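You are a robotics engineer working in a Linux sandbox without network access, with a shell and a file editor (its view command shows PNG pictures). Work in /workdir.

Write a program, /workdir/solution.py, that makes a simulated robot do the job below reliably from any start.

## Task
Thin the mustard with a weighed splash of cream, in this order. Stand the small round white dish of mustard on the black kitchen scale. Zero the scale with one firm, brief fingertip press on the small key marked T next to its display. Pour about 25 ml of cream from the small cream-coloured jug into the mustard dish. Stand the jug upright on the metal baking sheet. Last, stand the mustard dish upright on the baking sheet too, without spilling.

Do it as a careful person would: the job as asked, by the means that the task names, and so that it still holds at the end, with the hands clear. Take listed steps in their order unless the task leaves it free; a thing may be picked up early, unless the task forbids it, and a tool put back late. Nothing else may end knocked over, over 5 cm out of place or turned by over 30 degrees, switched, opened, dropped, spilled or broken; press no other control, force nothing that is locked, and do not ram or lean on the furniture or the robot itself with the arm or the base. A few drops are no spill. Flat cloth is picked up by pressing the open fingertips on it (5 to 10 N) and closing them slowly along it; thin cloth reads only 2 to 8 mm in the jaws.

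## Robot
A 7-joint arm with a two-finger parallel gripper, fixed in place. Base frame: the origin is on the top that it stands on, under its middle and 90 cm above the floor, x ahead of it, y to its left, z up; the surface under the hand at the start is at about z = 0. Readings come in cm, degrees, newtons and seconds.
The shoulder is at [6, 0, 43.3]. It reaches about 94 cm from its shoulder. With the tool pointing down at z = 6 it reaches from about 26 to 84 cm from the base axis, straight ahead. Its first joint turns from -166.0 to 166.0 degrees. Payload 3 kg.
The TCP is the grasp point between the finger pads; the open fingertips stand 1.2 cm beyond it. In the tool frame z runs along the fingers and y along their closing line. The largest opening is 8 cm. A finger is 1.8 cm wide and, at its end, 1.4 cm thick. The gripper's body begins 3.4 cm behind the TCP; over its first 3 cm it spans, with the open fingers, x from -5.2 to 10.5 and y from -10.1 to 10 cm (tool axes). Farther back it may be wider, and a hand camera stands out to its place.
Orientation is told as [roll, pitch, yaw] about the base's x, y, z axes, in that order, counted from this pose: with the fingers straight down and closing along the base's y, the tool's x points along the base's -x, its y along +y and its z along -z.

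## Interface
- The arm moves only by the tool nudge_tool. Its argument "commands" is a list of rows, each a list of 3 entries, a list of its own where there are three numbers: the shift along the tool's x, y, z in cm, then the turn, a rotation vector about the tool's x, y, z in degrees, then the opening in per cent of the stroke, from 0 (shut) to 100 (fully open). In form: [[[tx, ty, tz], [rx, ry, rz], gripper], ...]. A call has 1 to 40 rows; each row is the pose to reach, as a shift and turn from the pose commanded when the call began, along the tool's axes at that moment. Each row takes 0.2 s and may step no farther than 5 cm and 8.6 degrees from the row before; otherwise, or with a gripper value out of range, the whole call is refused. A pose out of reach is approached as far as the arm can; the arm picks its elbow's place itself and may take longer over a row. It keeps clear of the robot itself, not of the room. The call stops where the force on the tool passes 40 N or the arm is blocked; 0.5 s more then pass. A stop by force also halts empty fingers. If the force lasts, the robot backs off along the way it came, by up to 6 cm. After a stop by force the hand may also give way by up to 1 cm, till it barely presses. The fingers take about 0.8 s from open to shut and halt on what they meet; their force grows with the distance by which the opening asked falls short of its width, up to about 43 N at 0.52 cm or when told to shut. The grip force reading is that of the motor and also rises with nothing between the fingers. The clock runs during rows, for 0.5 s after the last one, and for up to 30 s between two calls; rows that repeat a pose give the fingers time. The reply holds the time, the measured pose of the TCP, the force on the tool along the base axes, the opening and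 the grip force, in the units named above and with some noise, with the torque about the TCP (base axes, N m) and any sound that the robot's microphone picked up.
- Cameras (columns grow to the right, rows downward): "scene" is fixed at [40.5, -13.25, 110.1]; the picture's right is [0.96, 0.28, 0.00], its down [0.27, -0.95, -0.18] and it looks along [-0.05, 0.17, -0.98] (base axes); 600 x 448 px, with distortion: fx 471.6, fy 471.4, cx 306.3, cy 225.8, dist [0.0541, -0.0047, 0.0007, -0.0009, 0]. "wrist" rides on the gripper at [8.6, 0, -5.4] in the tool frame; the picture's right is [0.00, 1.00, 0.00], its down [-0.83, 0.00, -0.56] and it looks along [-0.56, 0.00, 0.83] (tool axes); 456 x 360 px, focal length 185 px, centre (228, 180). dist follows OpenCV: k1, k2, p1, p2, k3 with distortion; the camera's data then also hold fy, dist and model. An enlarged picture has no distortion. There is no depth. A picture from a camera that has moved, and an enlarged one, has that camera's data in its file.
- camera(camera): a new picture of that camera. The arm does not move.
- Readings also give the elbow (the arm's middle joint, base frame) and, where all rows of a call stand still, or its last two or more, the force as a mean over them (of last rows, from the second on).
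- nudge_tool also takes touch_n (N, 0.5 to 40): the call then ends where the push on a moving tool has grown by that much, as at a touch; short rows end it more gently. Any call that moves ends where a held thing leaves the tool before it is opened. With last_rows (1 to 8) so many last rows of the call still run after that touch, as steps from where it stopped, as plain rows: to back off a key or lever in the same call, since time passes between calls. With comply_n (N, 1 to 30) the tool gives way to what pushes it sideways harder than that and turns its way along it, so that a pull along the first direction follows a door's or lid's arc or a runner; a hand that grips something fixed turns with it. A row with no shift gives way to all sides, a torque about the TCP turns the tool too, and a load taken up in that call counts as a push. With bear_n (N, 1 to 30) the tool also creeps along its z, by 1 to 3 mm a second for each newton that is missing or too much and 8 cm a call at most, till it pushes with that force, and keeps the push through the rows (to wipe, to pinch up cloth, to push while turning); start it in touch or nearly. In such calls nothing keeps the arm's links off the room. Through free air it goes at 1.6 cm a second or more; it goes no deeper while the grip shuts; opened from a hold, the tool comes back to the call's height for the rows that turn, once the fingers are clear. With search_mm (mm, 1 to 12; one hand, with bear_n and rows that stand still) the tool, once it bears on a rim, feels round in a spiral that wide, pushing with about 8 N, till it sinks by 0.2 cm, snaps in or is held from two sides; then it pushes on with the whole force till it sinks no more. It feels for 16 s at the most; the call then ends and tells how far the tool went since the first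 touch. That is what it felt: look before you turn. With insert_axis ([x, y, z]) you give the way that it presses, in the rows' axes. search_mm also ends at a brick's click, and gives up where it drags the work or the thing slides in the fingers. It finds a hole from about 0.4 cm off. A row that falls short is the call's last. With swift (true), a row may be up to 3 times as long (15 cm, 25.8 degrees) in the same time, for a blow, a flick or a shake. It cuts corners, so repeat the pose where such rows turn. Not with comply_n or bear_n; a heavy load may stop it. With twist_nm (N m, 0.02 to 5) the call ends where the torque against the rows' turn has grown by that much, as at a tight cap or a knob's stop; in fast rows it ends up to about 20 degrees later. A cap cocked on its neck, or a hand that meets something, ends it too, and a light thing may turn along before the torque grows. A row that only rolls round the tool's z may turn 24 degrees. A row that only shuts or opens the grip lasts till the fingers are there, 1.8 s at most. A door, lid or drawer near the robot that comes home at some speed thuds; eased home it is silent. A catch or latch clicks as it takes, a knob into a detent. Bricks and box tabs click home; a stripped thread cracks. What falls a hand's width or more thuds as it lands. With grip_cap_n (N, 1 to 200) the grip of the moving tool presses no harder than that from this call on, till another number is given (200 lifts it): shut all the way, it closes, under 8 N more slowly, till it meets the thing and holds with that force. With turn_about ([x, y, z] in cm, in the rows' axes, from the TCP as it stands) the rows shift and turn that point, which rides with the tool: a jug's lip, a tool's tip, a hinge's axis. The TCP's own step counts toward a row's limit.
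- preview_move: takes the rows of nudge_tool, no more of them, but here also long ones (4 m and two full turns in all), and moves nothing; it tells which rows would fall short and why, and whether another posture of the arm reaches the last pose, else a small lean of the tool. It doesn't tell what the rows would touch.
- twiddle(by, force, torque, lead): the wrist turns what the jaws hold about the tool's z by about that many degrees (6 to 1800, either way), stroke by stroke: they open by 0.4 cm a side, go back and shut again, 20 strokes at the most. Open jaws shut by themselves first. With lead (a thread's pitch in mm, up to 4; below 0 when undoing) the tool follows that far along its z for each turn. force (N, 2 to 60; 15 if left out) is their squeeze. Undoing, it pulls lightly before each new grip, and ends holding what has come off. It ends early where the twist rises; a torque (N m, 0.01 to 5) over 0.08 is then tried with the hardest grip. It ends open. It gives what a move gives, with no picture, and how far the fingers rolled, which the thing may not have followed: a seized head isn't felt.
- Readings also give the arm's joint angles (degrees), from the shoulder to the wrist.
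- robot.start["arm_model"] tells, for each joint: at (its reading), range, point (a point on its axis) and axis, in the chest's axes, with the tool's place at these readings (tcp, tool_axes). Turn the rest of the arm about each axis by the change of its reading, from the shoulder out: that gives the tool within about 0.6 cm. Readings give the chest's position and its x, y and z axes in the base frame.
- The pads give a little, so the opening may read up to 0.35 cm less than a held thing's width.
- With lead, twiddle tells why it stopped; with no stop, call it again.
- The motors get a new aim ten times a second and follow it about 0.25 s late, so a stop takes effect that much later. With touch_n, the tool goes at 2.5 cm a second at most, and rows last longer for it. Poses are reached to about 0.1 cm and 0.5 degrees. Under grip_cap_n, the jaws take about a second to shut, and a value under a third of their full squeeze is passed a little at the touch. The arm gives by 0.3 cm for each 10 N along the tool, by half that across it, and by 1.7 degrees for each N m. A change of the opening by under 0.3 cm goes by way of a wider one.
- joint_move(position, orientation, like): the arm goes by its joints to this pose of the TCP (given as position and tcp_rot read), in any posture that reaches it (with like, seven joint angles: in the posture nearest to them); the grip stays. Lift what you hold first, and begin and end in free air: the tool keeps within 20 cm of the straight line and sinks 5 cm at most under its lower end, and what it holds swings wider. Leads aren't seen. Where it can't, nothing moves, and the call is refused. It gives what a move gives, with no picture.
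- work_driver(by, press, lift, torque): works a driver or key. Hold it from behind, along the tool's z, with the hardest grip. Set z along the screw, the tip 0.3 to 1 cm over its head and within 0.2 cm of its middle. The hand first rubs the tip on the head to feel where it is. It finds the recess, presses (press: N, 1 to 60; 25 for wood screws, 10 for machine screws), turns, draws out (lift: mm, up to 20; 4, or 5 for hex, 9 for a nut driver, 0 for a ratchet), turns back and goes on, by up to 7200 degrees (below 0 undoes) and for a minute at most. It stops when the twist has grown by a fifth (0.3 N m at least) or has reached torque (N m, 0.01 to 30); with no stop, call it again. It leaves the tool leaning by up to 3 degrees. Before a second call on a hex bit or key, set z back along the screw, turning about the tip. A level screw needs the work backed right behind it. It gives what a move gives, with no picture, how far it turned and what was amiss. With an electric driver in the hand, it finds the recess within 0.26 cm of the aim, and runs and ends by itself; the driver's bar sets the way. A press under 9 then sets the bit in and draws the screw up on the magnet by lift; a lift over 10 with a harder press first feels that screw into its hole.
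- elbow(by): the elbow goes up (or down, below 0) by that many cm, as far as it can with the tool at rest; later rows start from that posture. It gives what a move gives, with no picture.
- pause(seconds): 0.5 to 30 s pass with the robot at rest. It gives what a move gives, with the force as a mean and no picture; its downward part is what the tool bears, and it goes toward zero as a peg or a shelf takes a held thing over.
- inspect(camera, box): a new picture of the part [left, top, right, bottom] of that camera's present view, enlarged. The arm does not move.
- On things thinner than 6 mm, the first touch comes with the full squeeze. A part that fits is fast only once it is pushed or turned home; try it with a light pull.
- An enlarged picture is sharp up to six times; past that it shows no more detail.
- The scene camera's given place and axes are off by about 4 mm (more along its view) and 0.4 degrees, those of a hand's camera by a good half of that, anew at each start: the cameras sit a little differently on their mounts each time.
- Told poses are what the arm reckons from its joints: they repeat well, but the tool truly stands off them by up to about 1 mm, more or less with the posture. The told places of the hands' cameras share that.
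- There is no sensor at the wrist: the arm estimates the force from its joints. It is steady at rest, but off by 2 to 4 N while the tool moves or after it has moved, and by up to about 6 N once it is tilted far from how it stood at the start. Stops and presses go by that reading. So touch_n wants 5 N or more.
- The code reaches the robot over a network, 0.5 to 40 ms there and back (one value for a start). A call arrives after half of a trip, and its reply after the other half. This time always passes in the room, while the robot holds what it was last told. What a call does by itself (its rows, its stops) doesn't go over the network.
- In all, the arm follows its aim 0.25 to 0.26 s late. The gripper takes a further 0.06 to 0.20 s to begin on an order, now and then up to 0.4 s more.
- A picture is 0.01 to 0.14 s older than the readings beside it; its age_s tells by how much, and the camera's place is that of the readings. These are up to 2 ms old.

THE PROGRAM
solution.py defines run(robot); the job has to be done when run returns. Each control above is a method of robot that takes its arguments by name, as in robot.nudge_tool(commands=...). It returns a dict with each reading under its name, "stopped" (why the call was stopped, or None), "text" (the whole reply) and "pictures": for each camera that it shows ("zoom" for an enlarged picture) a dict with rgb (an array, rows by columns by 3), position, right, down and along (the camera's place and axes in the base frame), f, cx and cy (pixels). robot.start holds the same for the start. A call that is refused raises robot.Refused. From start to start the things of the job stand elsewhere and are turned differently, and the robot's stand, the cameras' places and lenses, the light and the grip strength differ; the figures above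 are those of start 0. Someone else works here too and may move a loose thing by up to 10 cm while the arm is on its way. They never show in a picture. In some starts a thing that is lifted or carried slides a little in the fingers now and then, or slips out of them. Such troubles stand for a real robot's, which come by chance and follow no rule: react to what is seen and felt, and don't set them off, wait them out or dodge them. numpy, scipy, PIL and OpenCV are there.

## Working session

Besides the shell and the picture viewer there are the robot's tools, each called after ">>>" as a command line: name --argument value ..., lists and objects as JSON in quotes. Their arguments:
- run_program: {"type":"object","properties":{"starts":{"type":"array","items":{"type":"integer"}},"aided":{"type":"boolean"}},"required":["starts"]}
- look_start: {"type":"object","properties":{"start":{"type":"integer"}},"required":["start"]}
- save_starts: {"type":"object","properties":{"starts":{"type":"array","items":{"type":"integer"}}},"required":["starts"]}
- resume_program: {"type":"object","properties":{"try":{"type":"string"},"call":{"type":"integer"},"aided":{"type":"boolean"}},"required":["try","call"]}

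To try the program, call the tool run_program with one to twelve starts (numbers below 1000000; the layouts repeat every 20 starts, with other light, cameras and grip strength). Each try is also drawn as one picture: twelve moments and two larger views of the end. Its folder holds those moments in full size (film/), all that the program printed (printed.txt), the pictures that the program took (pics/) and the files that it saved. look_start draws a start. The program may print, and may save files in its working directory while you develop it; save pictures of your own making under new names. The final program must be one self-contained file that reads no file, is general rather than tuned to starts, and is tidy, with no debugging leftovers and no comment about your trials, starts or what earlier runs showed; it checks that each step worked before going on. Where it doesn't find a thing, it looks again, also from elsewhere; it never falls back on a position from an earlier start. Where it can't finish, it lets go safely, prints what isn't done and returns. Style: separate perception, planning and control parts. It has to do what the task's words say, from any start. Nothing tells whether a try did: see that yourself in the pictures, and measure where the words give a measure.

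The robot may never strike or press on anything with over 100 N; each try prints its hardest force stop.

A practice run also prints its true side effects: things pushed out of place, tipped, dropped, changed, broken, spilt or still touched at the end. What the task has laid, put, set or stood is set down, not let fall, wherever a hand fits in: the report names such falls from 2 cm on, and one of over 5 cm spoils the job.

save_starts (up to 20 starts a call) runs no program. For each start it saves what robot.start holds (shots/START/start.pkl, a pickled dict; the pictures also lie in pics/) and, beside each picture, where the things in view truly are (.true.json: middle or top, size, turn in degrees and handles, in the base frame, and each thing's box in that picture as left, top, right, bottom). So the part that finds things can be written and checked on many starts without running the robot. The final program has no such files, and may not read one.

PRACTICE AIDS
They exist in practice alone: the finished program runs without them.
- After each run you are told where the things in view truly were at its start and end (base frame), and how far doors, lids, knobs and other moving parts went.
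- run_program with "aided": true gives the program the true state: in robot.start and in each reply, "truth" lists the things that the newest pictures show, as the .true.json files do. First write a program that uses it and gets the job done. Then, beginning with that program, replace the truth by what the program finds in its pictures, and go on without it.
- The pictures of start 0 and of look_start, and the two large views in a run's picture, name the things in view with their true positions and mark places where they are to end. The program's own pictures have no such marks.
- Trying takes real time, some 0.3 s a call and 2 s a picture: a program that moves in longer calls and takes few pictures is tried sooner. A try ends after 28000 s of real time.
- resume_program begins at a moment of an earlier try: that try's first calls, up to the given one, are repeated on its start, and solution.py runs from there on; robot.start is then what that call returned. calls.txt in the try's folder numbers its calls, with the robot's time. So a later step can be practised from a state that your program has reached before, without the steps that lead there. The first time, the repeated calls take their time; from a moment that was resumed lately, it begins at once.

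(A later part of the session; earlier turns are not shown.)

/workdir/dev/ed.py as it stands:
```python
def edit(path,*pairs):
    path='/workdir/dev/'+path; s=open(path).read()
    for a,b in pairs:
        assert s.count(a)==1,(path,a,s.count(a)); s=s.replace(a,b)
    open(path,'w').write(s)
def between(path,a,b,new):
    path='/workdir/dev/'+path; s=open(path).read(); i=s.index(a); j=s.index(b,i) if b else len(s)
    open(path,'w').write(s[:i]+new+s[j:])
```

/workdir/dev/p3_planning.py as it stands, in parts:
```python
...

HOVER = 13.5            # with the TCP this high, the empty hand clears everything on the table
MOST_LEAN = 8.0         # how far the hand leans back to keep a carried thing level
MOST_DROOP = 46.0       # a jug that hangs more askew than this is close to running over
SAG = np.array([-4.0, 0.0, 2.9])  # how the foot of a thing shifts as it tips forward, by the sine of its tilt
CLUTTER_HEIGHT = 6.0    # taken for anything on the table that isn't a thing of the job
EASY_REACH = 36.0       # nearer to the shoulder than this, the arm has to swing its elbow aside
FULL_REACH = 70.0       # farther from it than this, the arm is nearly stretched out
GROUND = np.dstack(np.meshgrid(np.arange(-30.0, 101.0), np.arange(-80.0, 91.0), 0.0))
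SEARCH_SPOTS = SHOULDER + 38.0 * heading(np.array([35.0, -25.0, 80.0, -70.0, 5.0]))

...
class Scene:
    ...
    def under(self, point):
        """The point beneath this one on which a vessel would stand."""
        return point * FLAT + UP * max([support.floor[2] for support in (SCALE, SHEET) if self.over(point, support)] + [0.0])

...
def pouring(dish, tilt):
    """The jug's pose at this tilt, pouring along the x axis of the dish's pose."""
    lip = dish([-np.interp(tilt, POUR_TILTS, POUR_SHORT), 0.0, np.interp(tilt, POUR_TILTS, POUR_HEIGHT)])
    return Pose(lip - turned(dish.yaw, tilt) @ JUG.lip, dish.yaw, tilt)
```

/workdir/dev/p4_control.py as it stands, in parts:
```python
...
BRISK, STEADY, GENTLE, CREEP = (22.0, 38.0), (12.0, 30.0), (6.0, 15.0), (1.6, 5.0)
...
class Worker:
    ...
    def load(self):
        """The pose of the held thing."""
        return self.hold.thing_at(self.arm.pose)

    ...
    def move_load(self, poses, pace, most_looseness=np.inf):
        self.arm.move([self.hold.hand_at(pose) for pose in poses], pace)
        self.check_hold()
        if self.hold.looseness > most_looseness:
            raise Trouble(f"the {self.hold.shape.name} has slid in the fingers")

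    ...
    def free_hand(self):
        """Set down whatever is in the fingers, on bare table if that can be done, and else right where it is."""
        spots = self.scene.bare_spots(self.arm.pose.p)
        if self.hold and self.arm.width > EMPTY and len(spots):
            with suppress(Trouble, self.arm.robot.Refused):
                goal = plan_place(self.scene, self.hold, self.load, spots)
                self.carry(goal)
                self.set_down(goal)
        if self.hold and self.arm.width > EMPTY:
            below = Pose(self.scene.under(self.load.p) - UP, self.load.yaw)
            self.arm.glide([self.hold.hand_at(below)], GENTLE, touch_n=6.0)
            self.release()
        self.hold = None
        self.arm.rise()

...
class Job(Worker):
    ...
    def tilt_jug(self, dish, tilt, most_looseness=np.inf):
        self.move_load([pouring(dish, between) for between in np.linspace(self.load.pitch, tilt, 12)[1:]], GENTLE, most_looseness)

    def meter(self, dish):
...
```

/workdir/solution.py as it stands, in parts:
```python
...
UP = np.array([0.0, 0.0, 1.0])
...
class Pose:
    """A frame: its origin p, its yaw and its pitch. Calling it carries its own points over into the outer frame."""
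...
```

View /workdir/runs/020_start58/film.png

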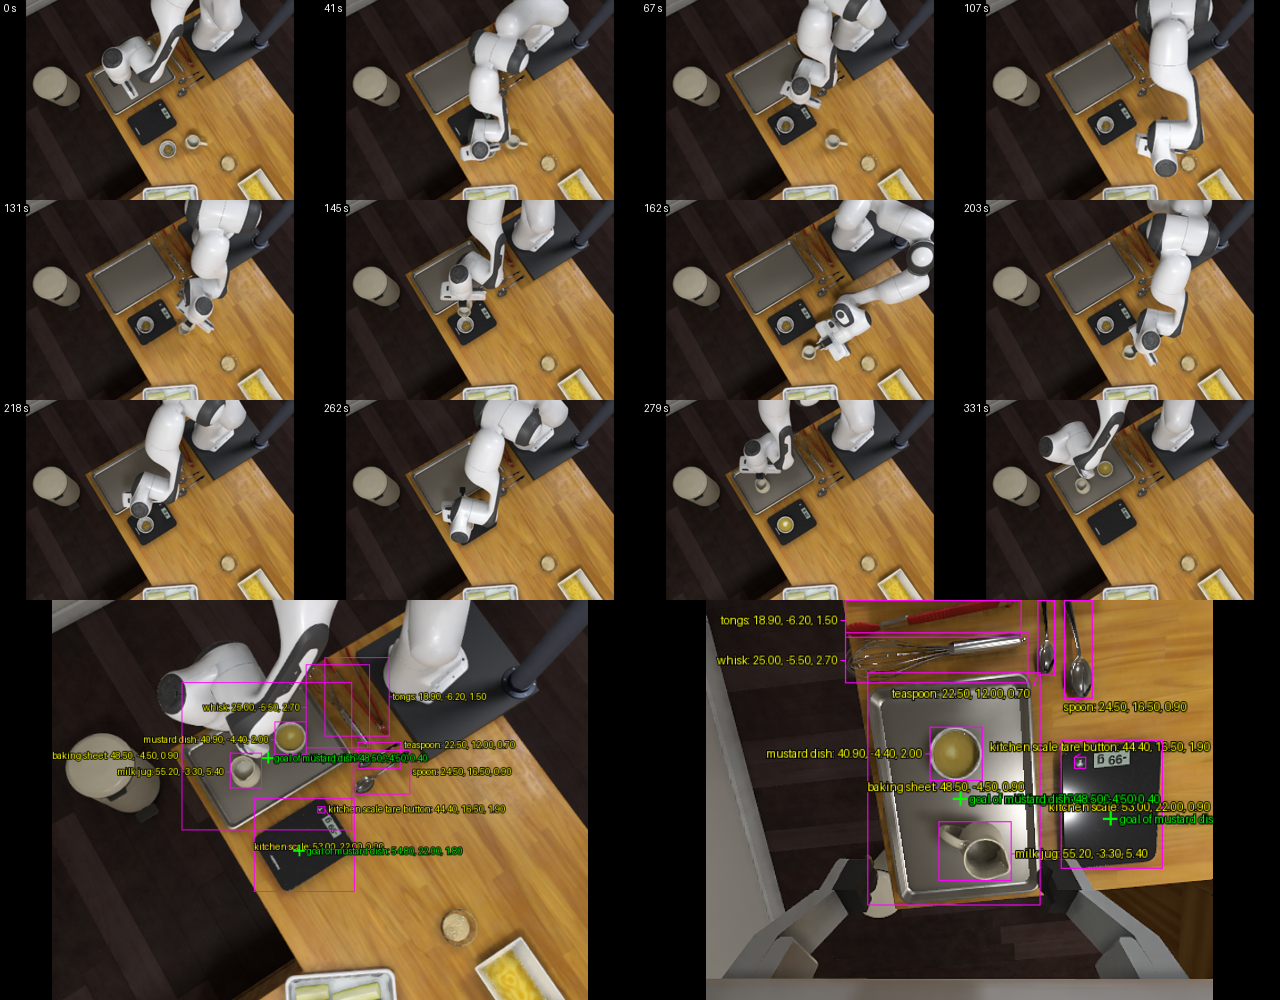

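```bash
cd /workdir && cat dev/p1_shapes.py
```

```text
# ---------------------------------------------------------------------------------------------------------------------
# Shapes. Each thing's frame has its origin in the middle of its foot, with z up.
# An outline is an array of short strokes, each a pair of points.
# ---------------------------------------------------------------------------------------------------------------------

ROUND = np.linspace(0.0, 360.0, 49)


def ring(radius, z):
    """A closed level curve; radius is one number, or one for each angle of ROUND."""
    return heading(ROUND) * np.reshape(radius, (-1, 1)) + z * UP


def dense(corners, step):
    """The line through these corners, as points about one step apart."""
    corners = np.asarray(corners, float)
    run = np.r_[0.0, np.cumsum(np.linalg.norm(np.diff(corners, axis=0), axis=1))]
    at = np.linspace(0.0, run[-1], int(run[-1] / step) + 2)
    return np.stack([np.interp(at, run, column) for column in corners.T], -1)


def oblong(length, width, corner, z, step):
    """A closed level oblong with round corners, running anticlockwise."""
    middles = np.array([(1, 1, 0), (-1, 1, 0), (-1, -1, 0), (1, -1, 0)]) * [length / 2 - corner, width / 2 - corner, 0]
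    arcs = [middle + heading(np.linspace(0.0, 90.0, 7) + 90.0 * k) * corner for k, middle in enumerate(middles)]
    return dense(np.vstack(arcs + [arcs[0][:1]]), step) + z * UP


def box(xs, ys, zs):
    return np.array(list(product(xs, ys, zs)), float)


def strokes(*curves):
    return np.vstack([np.stack([curve[:-1], curve[1:]], 1) for curve in curves])


def tube(line, axis, across, along):
    """The surface round a flat curve; axis is the normal of its plane, across and along are the two half widths."""
    sideways = np.cross(np.gradient(line, axis=0), axis)
    sideways /= np.linalg.norm(sideways, axis=1, keepdims=True)
    cosine, sine, _ = heading(np.arange(-15.0, 390.0, 30.0)).T[..., None]
    return line[:, None] + across * cosine * sideways[:, None] + along * sine * axis


def contour(surface, eye):
    """The strokes along which a surface (a grid of points) turns away from an eye."""
    normals = np.cross(np.gradient(surface, axis=0), np.gradient(surface, axis=1))
    facing = (normals * (eye - surface)).sum(-1) / np.linalg.norm(normals, axis=-1)
    grid = np.dstack([surface, facing])
    a, b, c, d = (part.reshape(-1, 4) for part in (grid[:-1, :-1], grid[1:, :-1], grid[1:, 1:], grid[:-1, 1:]))
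    starts = np.stack([a, b, c, d], 1)
    ends = np.roll(starts, 1, axis=1)
    crossed = (starts[..., 3] > 0) != (ends[..., 3] > 0)
    crossed &= crossed.sum(1, keepdims=True) == 2
    start, end = starts[crossed], ends[crossed]
    return (start + (end - start) * start[:, 3:] / (start[:, 3:] - end[:, 3:]))[:, :3].reshape(-1, 2, 3)


class Vessel:
    """A hollow round body: pairs of height and outer radius, a rounded rim, and perhaps a spout along x."""
    yaws, place_doubt, least_score = [0.0], 0.3, 0.48

    def __init__(self, profile, wall, spout=0.0):
        self.zs, self.radii = dense(profile, 0.3).T
        flare = spout * np.exp(-(wrap(ROUND) / 19.5) ** 2)
        top, radius = profile[-1]
        self.body = np.array([ring(r + flare * np.clip(1 - (top - z) / 2.2, 0, 1) ** 1.5, z)
                              for z, r in zip(self.zs, self.radii)])
        self.bead = tube(ring(radius - wall / 2 + flare, top), UP, wall / 2, wall / 2)
        self.rim = strokes(ring(radius, top), ring(radius - wall, top))
        self.parts = [self.body]

    def outline(self, eye):
        pairs = np.vstack([contour(part, eye) for part in self.parts])
        middles = pairs.mean(1)
        toward = (eye - middles) / np.linalg.norm(eye - middles, axis=1, keepdims=True)
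        rays = middles[:, None] + toward[:, None] * np.arange(0.4, 11.0, 0.4)[:, None]
        hidden = span(rays) < np.interp(rays[..., 2], self.zs, self.radii, left=0.0, right=0.0) - 0.06
        bead = contour(self.bead, eye)
        return np.vstack([bead[bead[..., 2].mean(1) > self.zs[-1] - 0.05], pairs[~hidden.any(1)]])


class Dish(Vessel):
    name, height, least_close_score = "mustard dish", 3.1, 0.65
    turns, yaw_doubt, swings = [0.0], 0.0, [-7.0, 7.0]

    def __init__(self):
        super().__init__([(0.0, 2.6), (0.02, 3.6), (0.3, 4.0), (0.9, 4.26), (2.92, 4.28)], 0.4)
        self.hulls = [np.vstack([ring(4.3, 3.1), ring(4.0, 0.0)])]
        self.underside = ring(4.3, 0.0)[::4]


class Jug(Vessel):
    """Its x axis runs from the handle to the spout."""
    name, height, least_close_score = "jug", 10.0, 0.5
    turns, yaw_doubt, swings = np.arange(0.0, 360.0, 2.0), 3.0, [-14.0, -7.0, 7.0, 14.0, 21.0, 28.0, 36.0, 44.0]
    lip = np.array([3.8, 0.0, 9.9])

    def __init__(self):
        super().__init__([(0.0, 2.0), (0.02, 2.8), (1.0, 3.16), (2.2, 3.53), (3.3, 3.77), (4.5, 3.71), (6.0, 3.39),
                          (7.3, 3.08), (8.5, 3.04), (9.93, 3.13)], 0.32, 0.8)
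        bow = [(3.2, 8.47), (4.5, 8.82), (5.3, 8.7), (6.33, 8.28), (6.97, 7.33), (7.2, 6.3), (6.9, 5.35), (6.17, 4.32),
               (5.4, 3.47), (3.77, 2.6)]
        self.parts.append(tube(dense([(-r, 0.0, z) for r, z in bow], 0.5), heading(90.0), 0.47, 0.65))
        self.hulls = [np.vstack([ring(3.85, 10.0), ring(3.85, 0.0)]), box((-7.8, -3.0), (-0.7, 0.7), (2.3, 9.2))]
        self.underside = np.vstack([ring(3.85, 0.0)[::4], [(-5.5, 0.0, 2.5), (-7.7, 0.0, 4.5)]])


class Display:
    """The scale's window, in the scale's frame."""
    middle, size = np.array([-8.6, 0.0, 1.8]), (2.44, 6.04)

    def __init__(self):
        self.edges = strokes(oblong(*self.size, 0.01, 0.0, 0.35) + self.middle)

    def outline(self, eye):
        return self.edges


class Scale:
    """Its x axis runs from the display to the far end. Its floor is the weighing pan."""
    name, height, least_score = "scale", 1.8, 0.58
    yaws, turns, place_doubt, yaw_doubt = np.arange(0.0, 360.0, 4.0), [0.0], 0.4, 1.5
    floor, floor_size = np.array([1.8, 0.0, 1.8]), np.array([14.0, 14.6])
    key = np.array([-8.6, -5.5, 2.1])
    display = Display()

    def __init__(self):
        self.top = strokes(oblong(22.0, 16.7, 1.2, 1.8, 1.0))
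        self.rim = np.vstack([self.top, self.display.edges])
        self.hulls = [box((-11.0, 11.0), (-8.35, 8.35), (0.0, 1.8))]

    def outline(self, eye):
        facing = np.cross(self.top[:, 1] - self.top[:, 0], eye - self.top[:, 0])[:, 2] < 0
        return np.vstack([self.top - 1.5 * UP * facing[:, None, None], self.display.edges])


class Sheet:
    """Its x axis runs along its length."""
    name, height, least_score = "baking sheet", 1.8, 0.56
    yaws, turns, place_doubt, yaw_doubt = np.arange(0.0, 180.0, 2.0), [0.0], 0.7, 1.5
    floor, floor_size = np.array([0.0, 0.0, 0.4]), np.array([35.5, 23.5])

    def __init__(self):
        self.rim = strokes(oblong(39.0, 27.0, 2.5, 1.7, 1.2))
        walls = [box((18.0, 19.5), (-13.5, 13.5), (0.0, 1.8)), box((-19.5, 19.5), (12.0, 13.5), (0.0, 1.8))]
        self.hulls = [box((-19.5, 19.5), (-13.5, 13.5), (0.0, 0.4))] + walls + [wall * [-1, -1, 1] for wall in walls]

    def outline(self, eye):
        return np.vstack([self.rim, strokes(oblong(*self.floor_size, 1.0, self.floor[2], 1.2))])


class Hand:
    """The gripper at some opening. Its origin is the TCP; x points away from the camera and z up the fingers."""
    camera, camera_lean = np.array([-8.57, 0.0, 5.47]), 34.2
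    tip, pivot = 1.2, np.array([0.2, 0.0, 0.4])  # how far the fingers reach, and the point about which a held thing swings
    underside = np.vstack([box((-1.0, 1.0), (-2.7, 0.0, 2.7), (-1.8,)),
                           box(np.linspace(-10.5, 5.2, 7), np.linspace(-10.1, 10.1, 9), (2.4,))])

    def __init__(self, opening):
        pad = box((-0.88, 0.88), (0.05, 1.46), (-1.0, 0.66))
        shank = np.vstack([box((-1.05, 1.05), (0.76, 1.48), (0.6,)), box((-1.05, 1.05), (1.74, 2.53), (2.2,))])
        root = box((-1.05, 1.05), (1.2, 2.54), (2.2, 3.6))
        lines = [[(-0.88, 0.08, -0.98), (-0.88, 1.45, -0.98), (-0.88, 1.45, 0.48)],
                 [(-0.88, 0.94, -0.98), (-0.88, 0.94, 0.48)],
                 [(-1.05, 1.48, 0.66), (-1.05, 2.53, 2.21), (-1.05, 2.53, 3.1)],
                 [(-1.05, 0.79, 0.77), (-1.05, 1.76, 2.23)],
                 [(0.88, 0.1, 0.52), (0.88, 0.78, 0.52), (1.05, 1.62, 1.92)]]

        def both(parts):
            return [(part + [0.0, opening / 2, 0.0]) * [1, side, 1] for part in parts for side in (1, -1)]

        self.hulls = both([pad, shank, root]) + [box((-2.0, 3.0), (-10.0, 10.0), (3.58, 6.0))]
        palm = dense([(-2.0, -2.0, 3.58), (-2.0, 2.0, 3.58)], 0.12)
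        self.edges = strokes(palm, *both([dense(line, 0.12) for line in lines]))

    def outline(self, eye):
        return self.edges


THINGS = SCALE, SHEET, DISH, JUG = Scale(), Sheet(), Dish(), Jug()
PLATFORM = box((-19.5, 15.3), (-12.5, 22.2), (0.0, 10.0))
SHOULDER = np.array([6.0, 0.0, 0.0])
```

```bash
cd /workdir && cat dev/p2_perception.py; cat dev/build.sh
```

```text
# ---------------------------------------------------------------------------------------------------------------------
# Perception. Things are found by laying their outlines over the edges in a picture of the wrist camera.
# ---------------------------------------------------------------------------------------------------------------------

def edge_field(rgb):
    """For each pixel, how clear an edge is (0 to about 1) and twice the angle of its normal, as two channels."""
    shade = cv2.GaussianBlur(np.log(rgb + 25.0), (0, 0), 0.7)
    slope = (cv2.Sobel(shade, -1, 1, 0) + 1j * cv2.Sobel(shade, -1, 0, 1)) / 8
    square = (slope ** 2).mean(2)
    strength = np.abs(square).astype(np.float32)
    field = square / (0.5 * strength + cv2.GaussianBlur(strength, (0, 0), 2.0) + 0.018 ** 2)
    return np.dstack([field.real, field.imag]).astype(np.float32)


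def edge_along(run):
    """What edge_field holds on a clear edge that runs along these vectors."""
    x, y = run[..., 0], run[..., 1]
    return np.stack([y * y - x * x, -2 * x * y], -1) / np.maximum(x * x + y * y, 1e-12)[..., None]


class View:
    """A picture with its camera. Hulls (convex clouds of points) that stand in the way are masked out."""

    def __init__(self, picture, eye_shift=0.0, hulls=()):
        self.rgb = np.asarray(picture["rgb"], np.float32)
        self.eye = np.asarray(picture["position"], float) + eye_shift
        self.axes = np.array([picture["right"], picture["down"], picture["along"]], float)
        self.f, self.centre = picture["f"], np.array([picture["cx"], picture["cy"]])
        self.clear = self.outside(hulls)
        self.fields = {}

    def outside(self, hulls):
        """An image that is 1 where none of these hulls shows, and 0 elsewhere."""
        image = np.ones(self.rgb.shape[:2], np.float32)
        for hull in hulls:
            cv2.fillConvexPoly(image, cv2.convexHull(np.round(self.pixels(hull)).astype(np.int32)), 0.0)
        return cv2.erode(image, np.ones((5, 5), np.uint8), borderValue=0)

    def pixels(self, points):
        seen = (np.asarray(points) - self.eye) @ self.axes.T
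        return seen[..., :2] / np.maximum(seen[..., 2:], 0.05) * self.f + self.centre

    def sample(self, image, points):
        """The image's values at a row or a grid of points; zero outside the picture."""
        values = cv2.remap(image, np.atleast_3d(self.pixels(points).T).T.astype(np.float32), None, cv2.INTER_LINEAR)
        return values.reshape(np.shape(points)[:-1] + image.shape[2:])

    def colours(self, points):
        """Red, green and blue of those of the points that are in view."""
        seen = self.sample(self.clear, points) > 0.5
        return self.sample(self.rgb, points)[seen].T + 1.0 if seen.any() else np.ones((3, 1))

    def field(self, blur):
        if not self.fields:
            self.fields[0] = edge_field(self.rgb) * self.clear[..., None]
        if blur not in self.fields:
            self.fields[blur] = cv2.GaussianBlur(self.fields[0], (0, 0), blur)
        return self.fields[blur]

    def traced(self, shape, pose, count=160):
        """Strokes spread evenly over what the picture shows of an outline, their length in pixels, and their share of it."""
        pairs = shape.outline(pose.own(self.eye))
        seen = self.sample(self.clear, pose(pairs.mean(1))) > 0.5
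        run = np.cumsum(seen * np.linalg.norm(np.diff(self.pixels(pose(pairs)), axis=1)[:, 0], axis=1))
        lengths = np.linalg.norm(pairs[:, 1] - pairs[:, 0], axis=1)
        return pairs[np.searchsorted(run, (np.arange(count) + 0.5) / count * run[-1])], run[-1], lengths @ seen / lengths.sum()

    def agreement(self, pairs, blur=0):
        """For sets of strokes (sets x strokes x 2 x 3): how well each set lies on edges that run its way."""
        ends = self.pixels(pairs)
        field = cv2.remap(self.field(blur), ends.mean(-2).astype(np.float32), None, cv2.INTER_LINEAR)
        return (field * edge_along(ends[..., 1, :] - ends[..., 0, :])).sum(-1).mean(-1)


@dataclass
class Match:
    pose: Pose
    score: float
    share: float


def best_of(matches):
    return max(matches, key=lambda match: match.score, default=None)


def fit(view, shape, start, spread, about=np.zeros(3), rounds=9, crowd=300):
    """Move an outline onto the picture's edges by drawing ever narrower crowds of poses round the best ones.

    spread: how far off start may be, as a shift ahead, aside and up, and a yaw and a pitch about its point about.
    """
    random = np.random.default_rng(0)
    spread = np.asarray(spread, float)

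    def moved(steps):
        axes = turned(start.yaw + steps[..., 3], start.pitch + steps[..., 4])
        return Pose(start(about), start.yaw)(steps[..., :3]) - axes @ about, axes

    def pose_at(step):
        return Pose(moved(step)[0], start.yaw + step[3], start.pitch + step[4])

    middle, scatter = np.zeros(5), np.eye(5)
    for _ in range(rounds):
        pairs = view.traced(shape, pose_at(middle * spread))[0]
        draws = random.multivariate_normal(middle, scatter, crowd)
        origins, axes = moved(draws * spread)
        placed = (pairs.reshape(-1, 3) @ axes.transpose(0, 2, 1) + origins[:, None]).reshape(crowd, -1, 2, 3)
        wander = np.median(view.pixels(placed[:, ::8, 0]).std(0).max(-1))
        blur = max(b for b in (0, 1, 2, 4) if b <= wander / 2)
        best = draws[np.argsort(-view.agreement(placed, blur))[:crowd // 15]]
        middle, scatter = best.mean(0), 1.3 * np.cov(best.T) + 0.06 * scatter
    pose = pose_at(middle * spread)
    pairs, _, share = view.traced(shape, pose)
    return Match(pose, float(view.agreement(pose(pairs)[None])[0]), share)


def settle(view, shape, pose):
    """The match next to a rough pose of a thing that stands upright."""
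    return fit(view, shape, pose, (shape.place_doubt, shape.place_doubt, 0.0, shape.yaw_doubt, 0.0), rounds=8, crowd=180)


def rough_poses(view, shape, around, reach, count):
    """The likeliest poses of a thing's rim within reach of a point on what it stands on."""
    cell = 0.25 if len(shape.yaws) == 1 else 0.4
    half = int(span(shape.rim).max() / cell) + 1
    ticks = np.arange(-int(reach / cell) - half, int(reach / cell) + half + 1) * cell
    ground = around + np.dstack([*np.meshgrid(ticks, ticks), np.zeros((len(ticks),) * 2)])
    level = ground + shape.rim[..., 2].mean() * UP
    clear = cv2.erode(view.sample(view.clear, level), np.ones((3, 3), np.uint8))
    field = cv2.GaussianBlur(edge_field(view.sample(view.rgb, level)) * clear[..., None], (0, 0), 0.8)
    scores = []
    for yaw in shape.yaws:
        pairs = Pose(np.zeros(3), yaw)(shape.rim)
        column, row = np.round(pairs.mean(1)[:, :2] / cell).astype(int).T + half
        kernel = np.zeros((2 * half + 1, 2 * half + 1, 2), np.float32)
        np.add.at(kernel, (row, column), edge_along(pairs[:, 1] - pairs[:, 0]))
        scores.append(sum(cv2.filter2D(field[..., k], -1, kernel[..., k], borderType=cv2.BORDER_CONSTANT) for k in (0, 1)))
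    score, yaw = np.max(scores, 0), np.take(shape.yaws, np.argmax(scores, 0))
    possible = (span(ground - around) < reach) & (span(ground - SHOULDER) > 16.0) & (span(ground - SHOULDER) < 88.0)
    peaks = (score == cv2.dilate(score, np.ones((9, 9), np.uint8))) & (score > 0) & possible
    order = np.argsort(-score[peaks])[:count]
    return [Pose(p, float(y)) for p, y in zip(ground[peaks][order], yaw[peaks][order])]


def best_turn(view, shape, place):
    """The yaw at which a round thing's handle and spout account for the most edges."""
    def gain(pose):
        pairs, length, _ = view.traced(shape, pose)
        return (view.agreement(pose(pairs)[None], 1)[0] - 0.15) * length

    return max((Pose(place, turn) for turn in shape.turns), key=gain)


def coloured_right(view, shape, pose):
    """Whether the colours fit: mustard in a white dish, a pale window in a dark scale, a grey sheet."""
    def blueness(points):
        _, green, blue = view.colours(pose(points))
        return blue / green

    def greens(points):
        return view.colours(pose(points))[1]

    if shape is DISH:
        rim = np.median(blueness(ring(3.85, 2.85)))
        return rim > 0.62 and np.percentile(blueness(np.vstack([ring(r, 1.0) for r in (0.8, 1.8, 2.8)])), 15) < 0.87 * rim
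    if shape is SCALE:
        window = oblong(1.8, 5.2, 0.1, 0.0, 0.3) + SCALE.display.middle
        return np.median(greens(window)) > 1.3 * np.percentile(greens(oblong(19.5, 14.0, 1.0, 1.8, 1.0)), 25)
    if shape is SHEET:
        return np.percentile(blueness(box(np.arange(-15, 16, 2), np.arange(-9, 10, 2), (0.4,))), 30) > 0.72
    return True


def locate(view, shape, around, reach):
    """The best match of a thing standing upright within reach of a point on its support, or None."""
    found = []
    for pose in rough_poses(view, shape, around, reach, 4):
        match = settle(view, shape, pose)
        if len(shape.turns) > 1 and match.score > 0.3:
            match = settle(view, shape, best_turn(view, shape, match.pose.p))
        if match.score > shape.least_score and match.share > 0.55 and coloured_right(view, shape, match.pose):
            found.append(match)
    return best_of(found)


def close_pose(view, shape, pose, least_score):
    """A vessel's pose next to its known one, in a view from close by, or None. A handle may be off by its own width."""
    starts = [Pose(pose.p, pose.yaw + turn, pose.pitch) for turn in np.unique(shape.yaw_doubt * np.array([-3.5, 0, 3.5]))]
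    match = best_of(fit(view, shape, start, (0.4, 0.4, 0.0, shape.yaw_doubt, 0.0)) for start in starts)
    return match.pose if match.score > least_score and span(match.pose.p - pose.p) < 1.5 else None


def perched_pose(view, pose):
    """The dish's pose next to a rough one, if it has come to lie across an edge: raised, or leaning any way."""
    rim = DISH.height * UP
    ways = [(0.0, 0.0, 0.4), (0.0, 0.0, 1.8)] + [(yaw, 18.0, 1.0) for yaw in np.arange(0.0, 360.0, 60.0)]
    starts = [Pose(pose.p * FLAT + z * UP + rim - turned(yaw, tilt) @ rim, yaw, tilt) for yaw, tilt, z in ways]
    return best_of(fit(view, DISH, start, (0.5, 0.5, 0.3, start.pitch, start.pitch / 6), rim) for start in starts).pose


def still_there(view, shape, pose):
    """Whether what little shows of a large thing fits its old pose, and fits no other pose nearby clearly better."""
    old = settle(view, shape, pose)
    others = (settle(view, shape, other) for other in rough_poses(view, shape, pose.p, 12.0, 2))
    return old.score > shape.least_score - 0.08 and span(old.pose.p - pose.p) < 2.0 and not any(
        other.score > old.score + 0.1 and span(other.pose.p - old.pose.p) > 2.0 for other in others)


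def camera_offset(picture, tool, opening):
    """How far the camera sits off its told place, in the tool's frame, from where the picture shows the fingers."""
    match = fit(View(picture), Hand(opening), tool, (0.3, 0.3, 0.3, 0.0, 0.0))
    return -tool.own(match.pose.p), match.score


def gripped_pose(view, shape, expected):
    """Where a thing stands once the fingers have shut on it; as expected, unless the view clearly shows otherwise."""
    match = fit(view, shape, expected, (0.15, 0.08, 0.1, 0.5, 0.0))
    return match.pose if match.score > shape.least_score else expected


def held_pose(view, shape, expected, pivot):
    """Where a thing hangs that may have sunk between the fingers and swung about their pivot; None if that is unclear."""
    pivot = expected.own(pivot)
    found = []
    for sink, swing in [(0.0, 0.0), (0.6, 0.0)] + [(0.0, swing) for swing in shape.swings]:
        axes = turned(expected.yaw, expected.pitch + swing)
        start = Pose(expected(pivot) - sink * UP - axes @ pivot, expected.yaw, expected.pitch + swing)
        found.append(fit(view, shape, start, (0.02, 0.03, 0.2, 0.4, 2.5), pivot, rounds=6, crowd=160))
    match = max(found, key=lambda match: match.score - 0.001 * abs(match.pose.pitch - expected.pitch))
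    return match.pose if match.score > 0.42 else None


def table_cover(view, ground, hulls):
    """For a grid of points on the table's level: which are in view beside these hulls, show wood, and show clutter."""
    red, green, blue = np.moveaxis(view.sample(cv2.GaussianBlur(view.rgb, (0, 0), 0.8), ground) + 1.0, -1, 0)
    seen = (view.sample(view.clear * view.outside(hulls), ground) > 0.99) & (span(ground - view.eye) < 0.9 * view.eye[2])
    brown = seen & (blue < 0.56 * red) & (green > 0.5 * red) & (green < 0.9 * red)
    lit = seen & (red > 0.45 * np.percentile(np.r_[red[brown & (red > 35)], 100.0], 85))
    clutter = cv2.morphologyEx((lit & ~brown).astype(np.uint8), cv2.MORPH_OPEN, np.ones((3, 3), np.uint8))
    return seen, lit & brown, clutter > 0


FONT = """
..+####+.. ...+##+... ..+####+.. ..+####+.. .....###+. .########. ..+####+.. +########+ ..+####+.. ..+####+.. ...........
.+######+. .+####+... .+######+. .#######+. ....+###+. .#####+++. .+######+. +########+ .###++###. .+######+. ...........
.###..+##. .##+##+... +##+..+##. +##+..+##. ...+####+. .##+...... .##+..+#+. ......+##. .##+..+##+ .##+..+##. ....++.....
.##+...##+ .+..##+... .++...+##. .++...+##. ...##+##+. .##+...... +##....... .....+##+. .##+..+##+ +##....##+ ..+####+##+
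.##+...##+ ....##+... ......+##. ......###. ..+#+.##+. .##+++++.. +##.+++... .....##+.. .##+..+##. +##....##+ ..###++###+
+##+...##+ ....##+... .....+##+. ...+###+.. ..##..##+. .#######+. +#######+. ....+##... ..######.. .##+..+##+ .+##+..+##+
+##+...##+ ....##+... ....+##+.. ...+###+.. .##+..##+. .##+++###+ +###++###. ....##+... .+######+. .###++###+ .+##....##+
+##+...##+ ....##+... ...+##+... ....++###. +#+...##+. ......+##+ +##+..+##+ ...+##.... .##+..+##+ ..####+##+ .+##....##+
.##+...##+ ....##+... ..###+.... ......+##+ ####+####+ .......##+ +##....##+ ...###.... +##....##+ ...++..##+ .+##....##+
.##+..+##. ....##+... .+##+..... +##....##+ ########## +++....##+ +##+..+##+ ...##+.... +##....##+ ......+##. .+##....##+
.+##+.###. ...+##+... +###+++++. +##+++###+ ......##+. +##+..+##. .###++###. ..+##+.... +##+..+##+ .##+..##+. .+##+..+##+
..######+. +########+ +########+ .+######+. ......##+. .+######+. .+######+. ..+##..... .+######+. .+######.. ..+####+##+
...+##+... .+++++++++ ++++++++++ ..+###++.. ......+++. ..++##++.. ...+##++.. ..+#+..... ..++##++.. ..++##+... ...++++.##+
.......... .......... .......... .......... .......... .......... .......... .......... .......... .......... ........##+
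.......... .......... .......... .......... .......... .......... .......... .......... .......... .......... ..##+..+##.
.......... .......... .......... .......... .......... .......... .......... .......... .......... .......... ..+######+.
.......... .......... .......... .......... .......... .......... .......... .......... .......... .......... ....++++...
"""


def glyph(index):
    rows = [line.split()[index] for line in FONT.strip().splitlines()]
    levels = np.array([[".+#".index(mark) for mark in row] for row in rows], np.float32)
    return cv2.GaussianBlur(cv2.resize(np.pad(levels, ((1, 0), (0, 0))), None, fx=2, fy=2), (0, 0), 0.7)


def number_in(grey):
    """The number in a straightened picture of the display, in which a digit is 20 pixels wide; None if unclear."""
    grey = cv2.GaussianBlur(grey, (0, 0), 0.8) + 1.0
    ink = np.pad(1.0 - grey / cv2.morphologyEx(grey, cv2.MORPH_CLOSE, np.ones((11, 11))), 6)
    _, clearness, _, (column, row) = cv2.minMaxLoc(cv2.matchTemplate(ink, glyph(10), cv2.TM_CCOEFF_NORMED))
    # The text is centred, so the place of the unit tells how many digits there are and whether a minus leads them.
    off, count, sign = min((abs(48 + 10 * n + 6 * (s < 0) - column), n, s) for n, s in product((1, 2, 3), (1, -1)))
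    if clearness < 0.6 or off > 2 or row < 1:
        return None
    number = 0
    for left in column - 10 - 20 * np.arange(count, 0, -1):
        cell = ink[row - 1:row + 37, left - 2:left + 23]
        fits = np.array([cv2.matchTemplate(cell, glyph(digit), cv2.TM_CCOEFF_NORMED).max() for digit in range(10)])
        second, first = np.sort(fits)[-2:]
        if first < 0.72 or 1 - second < 1.3 * (1 - first):
            return None
        number = 10 * number + int(fits.argmax())
    return sign * number


def read_display(view, scale):
    """The grams that the scale shows in an enlarged picture; None if they are partly hidden or unclear."""
    match = fit(view, SCALE.display, scale, (0.3, 0.3, 0.1, 1.0, 0.0), SCALE.display.middle, rounds=7, crowd=120)
    y, x = np.meshgrid((48.5 - np.arange(98)) * 0.0585, (19.5 - np.arange(40)) * 0.0585)
    window = match.pose(SCALE.display.middle + np.dstack([x, y, 0 * x]))
    if view.sample(view.clear, window[4:-4, 8:-8]).min() < 0.5:
        return None
    return number_in(view.sample(view.rgb, window).mean(2))
#!/bin/bash
cd /workdir; cat dev/p0_head.py dev/p1_shapes.py dev/p2_perception.py dev/p3_planning.py dev/p4_control.py > solution.py
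[ "$1" = final ] || cat dev/debug.py >> solution.py
python3 -c "import ast;ast.parse(open('/workdir/solution.py').read())" && wc -l solution.py
```

```bash
cd /workdir && cat > /tmp/e1.py <<'EOF'
exec(open('/workdir/dev/ed.py').read())
edit('p4_control.py',
("below = Pose(self.scene.under(self.load.p) - UP, self.load.yaw)", "below = Pose(self.scene.under(self.load.p) - 2.5 * UP, self.load.yaw)"),
("""        self.move_load([pouring(dish, between) for between in np.linspace(self.load.pitch, tilt, 12)[1:]], GENTLE, most_looseness)
""", """        tilts = np.linspace(self.load.pitch, tilt, 12)[1:]
        self.move_load([pouring(dish, between) for between in tilts], GENTLE, most_looseness)
"""))
edit('p3_planning.py',
("""HOVER = 13.5            # with the TCP this high, the empty hand clears everything on the table
MOST_LEAN = 8.0         # how far the hand leans back to keep a carried thing level
MOST_DROOP = 46.0       # a jug that hangs more askew than this is close to running over
SAG = np.array([-4.0, 0.0, 2.9])  # how the foot of a thing shifts as it tips forward, by the sine of its tilt
CLUTTER_HEIGHT = 6.0    # taken for anything on the table that isn't a thing of the job
EASY_REACH = 36.0       # nearer to the shoulder than this, the arm has to swing its elbow aside
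FULL_REACH = 70.0       # farther from it than this, the arm is nearly stretched out
""", """HOVER = 13.5          # with the TCP this high, the empty hand clears everything on the table
CLUTTER_HEIGHT = 6.0  # taken for anything on the table that isn't a thing of the job
EASY_REACH = 36.0     # nearer to the shoulder than this, the arm has to swing its elbow aside
FULL_REACH = 70.0     # farther from it than this, the arm is nearly stretched out
MOST_LEAN = 8.0       # how far the hand leans back to keep a carried thing level
MOST_DROOP = 46.0     # a jug that hangs more askew than this is close to running over

SAG = np.array([-4.0, 0.0, 2.9])  # how the foot of a thing shifts as it tips forward, by the sine of its tilt
"""))
EOF
python3 /tmp/e1.py && dev/build.sh final && awk 'length>120 {print FILENAME": "FNR": "length}' solution.py; python3 -m pyflakes solution.py 2>&1 | head; python3 - <<'EOF'
import ast,re,collections
src=open('/workdir/solution.py').read()
t=ast.parse(src)
names=set()
for n in ast.walk(t):
    if isinstance(n,(ast.FunctionDef,ast.ClassDef)): names.add(n.name)
    if isinstance(n,ast.Name) and isinstance(n.ctx,ast.Store): names.add(n.id)
    if isinstance(n,ast.Attribute) and isinstance(n.ctx,ast.Store): names.add(n.attr)
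    if isinstance(n,ast.arg): names.add(n.arg)
print([n for n in names if len(re.findall(r'\b'+n+r'\b',src))<2])
EOF
cat dev/debug.py | head -60; ls runs/016_start50; head -c 1500 runs/016_start50/log.txt
```

```text
1283 solution.py
solution.py: 224: 123
solution.py: 314: 125
solution.py: 319: 127
solution.py: 371: 121
solution.py: 389: 123
solution.py: 417: 122
solution.py: 440: 122
solution.py: 474: 122
solution.py: 488: 121
solution.py: 496: 121
solution.py: 497: 121
solution.py: 498: 121
solution.py: 499: 121
solution.py: 500: 121
solution.py: 501: 121
solution.py: 502: 121
solution.py: 503: 121
solution.py: 504: 121
solution.py: 505: 121
solution.py: 506: 121
solution.py: 507: 121
solution.py: 508: 121
solution.py: 509: 121
solution.py: 510: 121
solution.py: 511: 121
solution.py: 512: 121
solution.py: 684: 126
solution.py: 701: 123
solution.py: 708: 125
solution.py: 795: 122
solution.py: 801: 123
solution.py: 814: 123
solution.py: 890: 122
solution.py: 1036: 124
solution.py: 1171: 122
solution.py: 1175: 122
solution.py: 1259: 121
python3.13: No module named pyflakes
['__call__']


# ---- development logging (not part of the final program)
import functools, time as _time, pickle as _pickle
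_LOG = None
def _log(*a):
    global _LOG
    if _LOG is None: _LOG = open("log.txt", "w")
    print(*a, file=_LOG, flush=True)
def _s(x):
    if isinstance(x, Pose): return "P(%s y%.0f p%.0f)" % (np.round(x.p, 1).tolist(), x.yaw, x.pitch)
    if isinstance(x, Match): return "M(%s s%.2f sh%.2f)" % (_s(x.pose), x.score, x.share)
    if isinstance(x, Hold): return "H(%s sw%.1f L%.2f)" % (np.round(x.foot, 2).tolist(), x.swing, x.looseness)
    if isinstance(x, View): return "view"
    if hasattr(x, "name"): return x.name
    if isinstance(x, np.ndarray): return str(np.round(x, 2).tolist()) if x.size < 5 else "array%s" % (x.shape,)
    if isinstance(x, (list, tuple)): return "[" + " ".join(map(_s, x)) + "]" if len(x) < 6 else "[%d.. %s]" % (len(x), _s(x[-1]))
    if isinstance(x, float): return "%.2f" % x
    return type(x).__name__ if isinstance(x, (Scene, Worker, Arm, dict)) else str(x)
def _wrap(f, before=False):
    @functools.wraps(f)
    def g(*a, **k):
        if before: _log(">>", f.__name__, *map(_s, a[1:]))
        try: r = f(*a, **k)
        except (Trouble, DeadEnd) as e:
            if not getattr(e, "told", 0): _log("!! TROUBLE", f.__name__, e); print("trouble:", f.__name__, str(e)[:100])
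            e.told = 1; raise
        except Exception as e:
            if not getattr(e, "told", 0): _log("!! ERROR", f.__name__, repr(e)); print("error:", f.__name__, repr(e)[:200])
            e.told = 1; raise
        if not before: _log("     ", f.__name__, *map(_s, a), "->", _s(r))
        return r
    return g
for _n in "locate close_pose perched_pose still_there gripped_pose held_pose read_display camera_offset plan_grasp plan_place plan_route".split(): globals()[_n] = _wrap(globals()[_n])
for _c, _ns in ((Worker, "survey observe approach pick carry set_down release stand_on free_hand weigh"), (Job, "dish_to_scale zero_scale pour_cream meter jug_to_sheet dish_to_sheet")):
    for _n in _ns.split(): setattr(_c, _n, _wrap(getattr(_c, _n), True))
_best_of = best_of
def best_of(ms):
    m = _best_of(ms)
    if m: _log("        best %.2f" % m.score)
    return m
_fit = fit; _SC = []
def fit(*a, **k):
    m = _fit(*a, **k); _SC.append(m.score); return m
_hp = held_pose
def held_pose(*a):
    _SC.clear(); r = _hp(*a); _log("        held_pose best s%.2f sh" % max(_SC)); return r
_take = Arm.take
def _take2(self, r):
    _take(self, r)
    _log("%6.1f" % r["time"], _s(self.pose), "w%.2f g%.0f" % (self.width, r["grip_force"]), "q", np.round(self.joints).astype(int).tolist(), "F", np.round(r["contact_force"]).astype(int).tolist(), (r.get("stopped") or "")[:70], r.get("heard", ""))
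Arm.take = _take2
_view_of = Camera.view_of; _N = [0]; _STATE = []
def _view_of2(self, picture, hulls=()):
    v = _view_of(self, picture, hulls); _log("   pic", _N[0]); _N[0] += 1
    _STATE.append(dict(hand=(self.arm.pose.p, self.arm.pose.yaw, self.arm.pose.pitch), width=self.arm.width, offset=self.offset, hulls=list(hulls)))
    return v
Camera.view_of = _view_of2
_ch = Worker.check_hold
def _ch2(self):
calls.txt
film
film.png
log.txt
pics
printed.txt
solution.py
state.pkl
   0.0 P([32.4, 42.6, 34.1] y0 p-0) w8.00 g0 q [57, -1, 1, 134, 0, 47, 58] F [0, 0, 0]  
      camera_offset dict P([32.4, 42.6, 34.1] y0 p-0) 8.00 -> [[0.23, 0.2, -0.2] 0.85]
   pic 0
>> free_hand
>> survey
   2.8 P([36.4, 21.3, 43.2] y35 p27) w8.00 g0 q [47, -13, -11, 130, -2, 90, 2] F [-1, 1, 0]  
      camera_offset dict P([36.4, 21.3, 43.2] y35 p27) 8.00 -> [[0.25, 0.17, -0.22] 0.90]
   pic 1
      locate view scale [37.13, 21.8, 0.0] 50.00 -> M(P([52.9, 11.7, 0.0] y0 p0) s0.89 sh0.94)
      locate view baking sheet [37.13, 21.8, 0.0] 50.00 -> M(P([48.3, -14.6, 0.0] y0 p0) s0.63 sh1.00)
      locate view mustard dish [37.13, 21.8, 0.0] 50.00 -> M(P([66.1, 26.7, 0.0] y0 p0) s0.73 sh1.00)
      locate view jug [37.13, 21.8, 0.0] 50.00 -> M(P([14.2, 29.1, 0.0] y316 p0) s0.69 sh1.00)
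  14.6 P([39.6, -15.7, 43.2] y-25 p28) w8.00 g0 q [19, -17, -41, 130, -8, 91, 9] F [1, 1, 0]  
  16.6 P([39.6, -15.7, 43.2] y-25 p28) w8.00 g0 q [-25, -13, 0, 130, 0, 90, 0] F [-1, 0, -1]  
      camera_offset dict P([39.6, -15.7, 43.2] y-25 p28) 8.00 -> [[0.23, 0.21, -0.17] 0.91]
   pic 2
      locate view scale [40.44, -16.06, 0.0] 50.00 -> M(P([52.8, 11.7, 0.0] y-1 p0) s0.66 sh1.00)
      locate view baking sheet [40.44, -16.06, 0.0] 50.00 -> M(P([49.2, -14.6, 0.0] y179 p0) s0.67 sh0.92)
      locate view mustard dish [40.44, -16.06, 0.4] 50.00 -> M(P([65.7, 26.5, 0.4] y0 p0) s0.74 sh1.00)
      locate view mustard dish [65.75, 26.46, 0.0] 3.00 -> M(P([66.0, 26.7, 0.0] y0 p0) s0.74 sh1.00)
  
```

```bash
cd /workdir && awk 'length>120 && FNR!=0 {print FNR": "$0}' solution.py | grep -v '^\(49[6-9]\|50[0-9]\|51[0-2]\):'
```

```text
224:     tip, pivot = 1.2, np.array([0.2, 0.0, 0.4])  # how far the fingers reach, and the point about which a held thing swings
314:         """Strokes spread evenly over what the picture shows of an outline, their length in pixels, and their share of it."""
319:         return pairs[np.searchsorted(run, (np.arange(count) + 0.5) / count * run[-1])], run[-1], lengths @ seen / lengths.sum()
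371:     return fit(view, shape, pose, (shape.place_doubt, shape.place_doubt, 0.0, shape.yaw_doubt, 0.0), rounds=8, crowd=180)
389:         scores.append(sum(cv2.filter2D(field[..., k], -1, kernel[..., k], borderType=cv2.BORDER_CONSTANT) for k in (0, 1)))
417:         return rim > 0.62 and np.percentile(blueness(np.vstack([ring(r, 1.0) for r in (0.8, 1.8, 2.8)])), 15) < 0.87 * rim
440:     starts = [Pose(pose.p, pose.yaw + turn, pose.pitch) for turn in np.unique(shape.yaw_doubt * np.array([-3.5, 0, 3.5]))]
474:     """Where a thing hangs that may have sunk between the fingers and swung about their pivot; None if that is unclear."""
488:     seen = (view.sample(view.clear * view.outside(hulls), ground) > 0.99) & (span(ground - view.eye) < 0.9 * view.eye[2])
684:         return [PLATFORM] + [pose(hull) for shape, pose in self.poses.items() if shape is not without for hull in shape.hulls]
701:                 bool(np.all(np.abs(self.poses[support].own(point) - support.floor)[:2] < support.floor_size / 2 - margin)))
708:         return point * FLAT + UP * max([support.floor[2] for support in (SCALE, SHEET) if self.over(point, support)] + [0.0])
795:     """The legs along which to carry a thing upright till it hangs over the goal: straight up, then a low, level curve."""
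801:         places = np.stack([(1 - t) ** 2, 2 * t * (1 - t), t ** 2], 1) @ [start.p, midway([lead, bend, 0.0]), goal.p] * FLAT
814:     return [[Pose(places[k], yaws[k]) for k in leg] for leg in np.split(np.arange(len(t)), np.r_[1, cuts + 1]) if len(leg)]
890:         times = np.maximum(np.linalg.norm(steps[:, :3], axis=1) / pace[0], np.linalg.norm(steps[:, 3:], axis=1) / pace[1])
1036:         """Hover over a thing, ready to come down on it. Tells the hold to take, and the thing's pose as seen from there."""
1171:         steps = [("stand the mustard dish on the scale", self.dish_to_scale, poured or self.scene.stands_on(DISH, SCALE)),
1175:                  ("stand the dish on the baking sheet", self.dish_to_sheet, poured and self.scene.stands_on(DISH, SHEET))]
1259:         """Work through the steps, starting afresh from a look at the table after each trouble. Tells what stopped it."""
```

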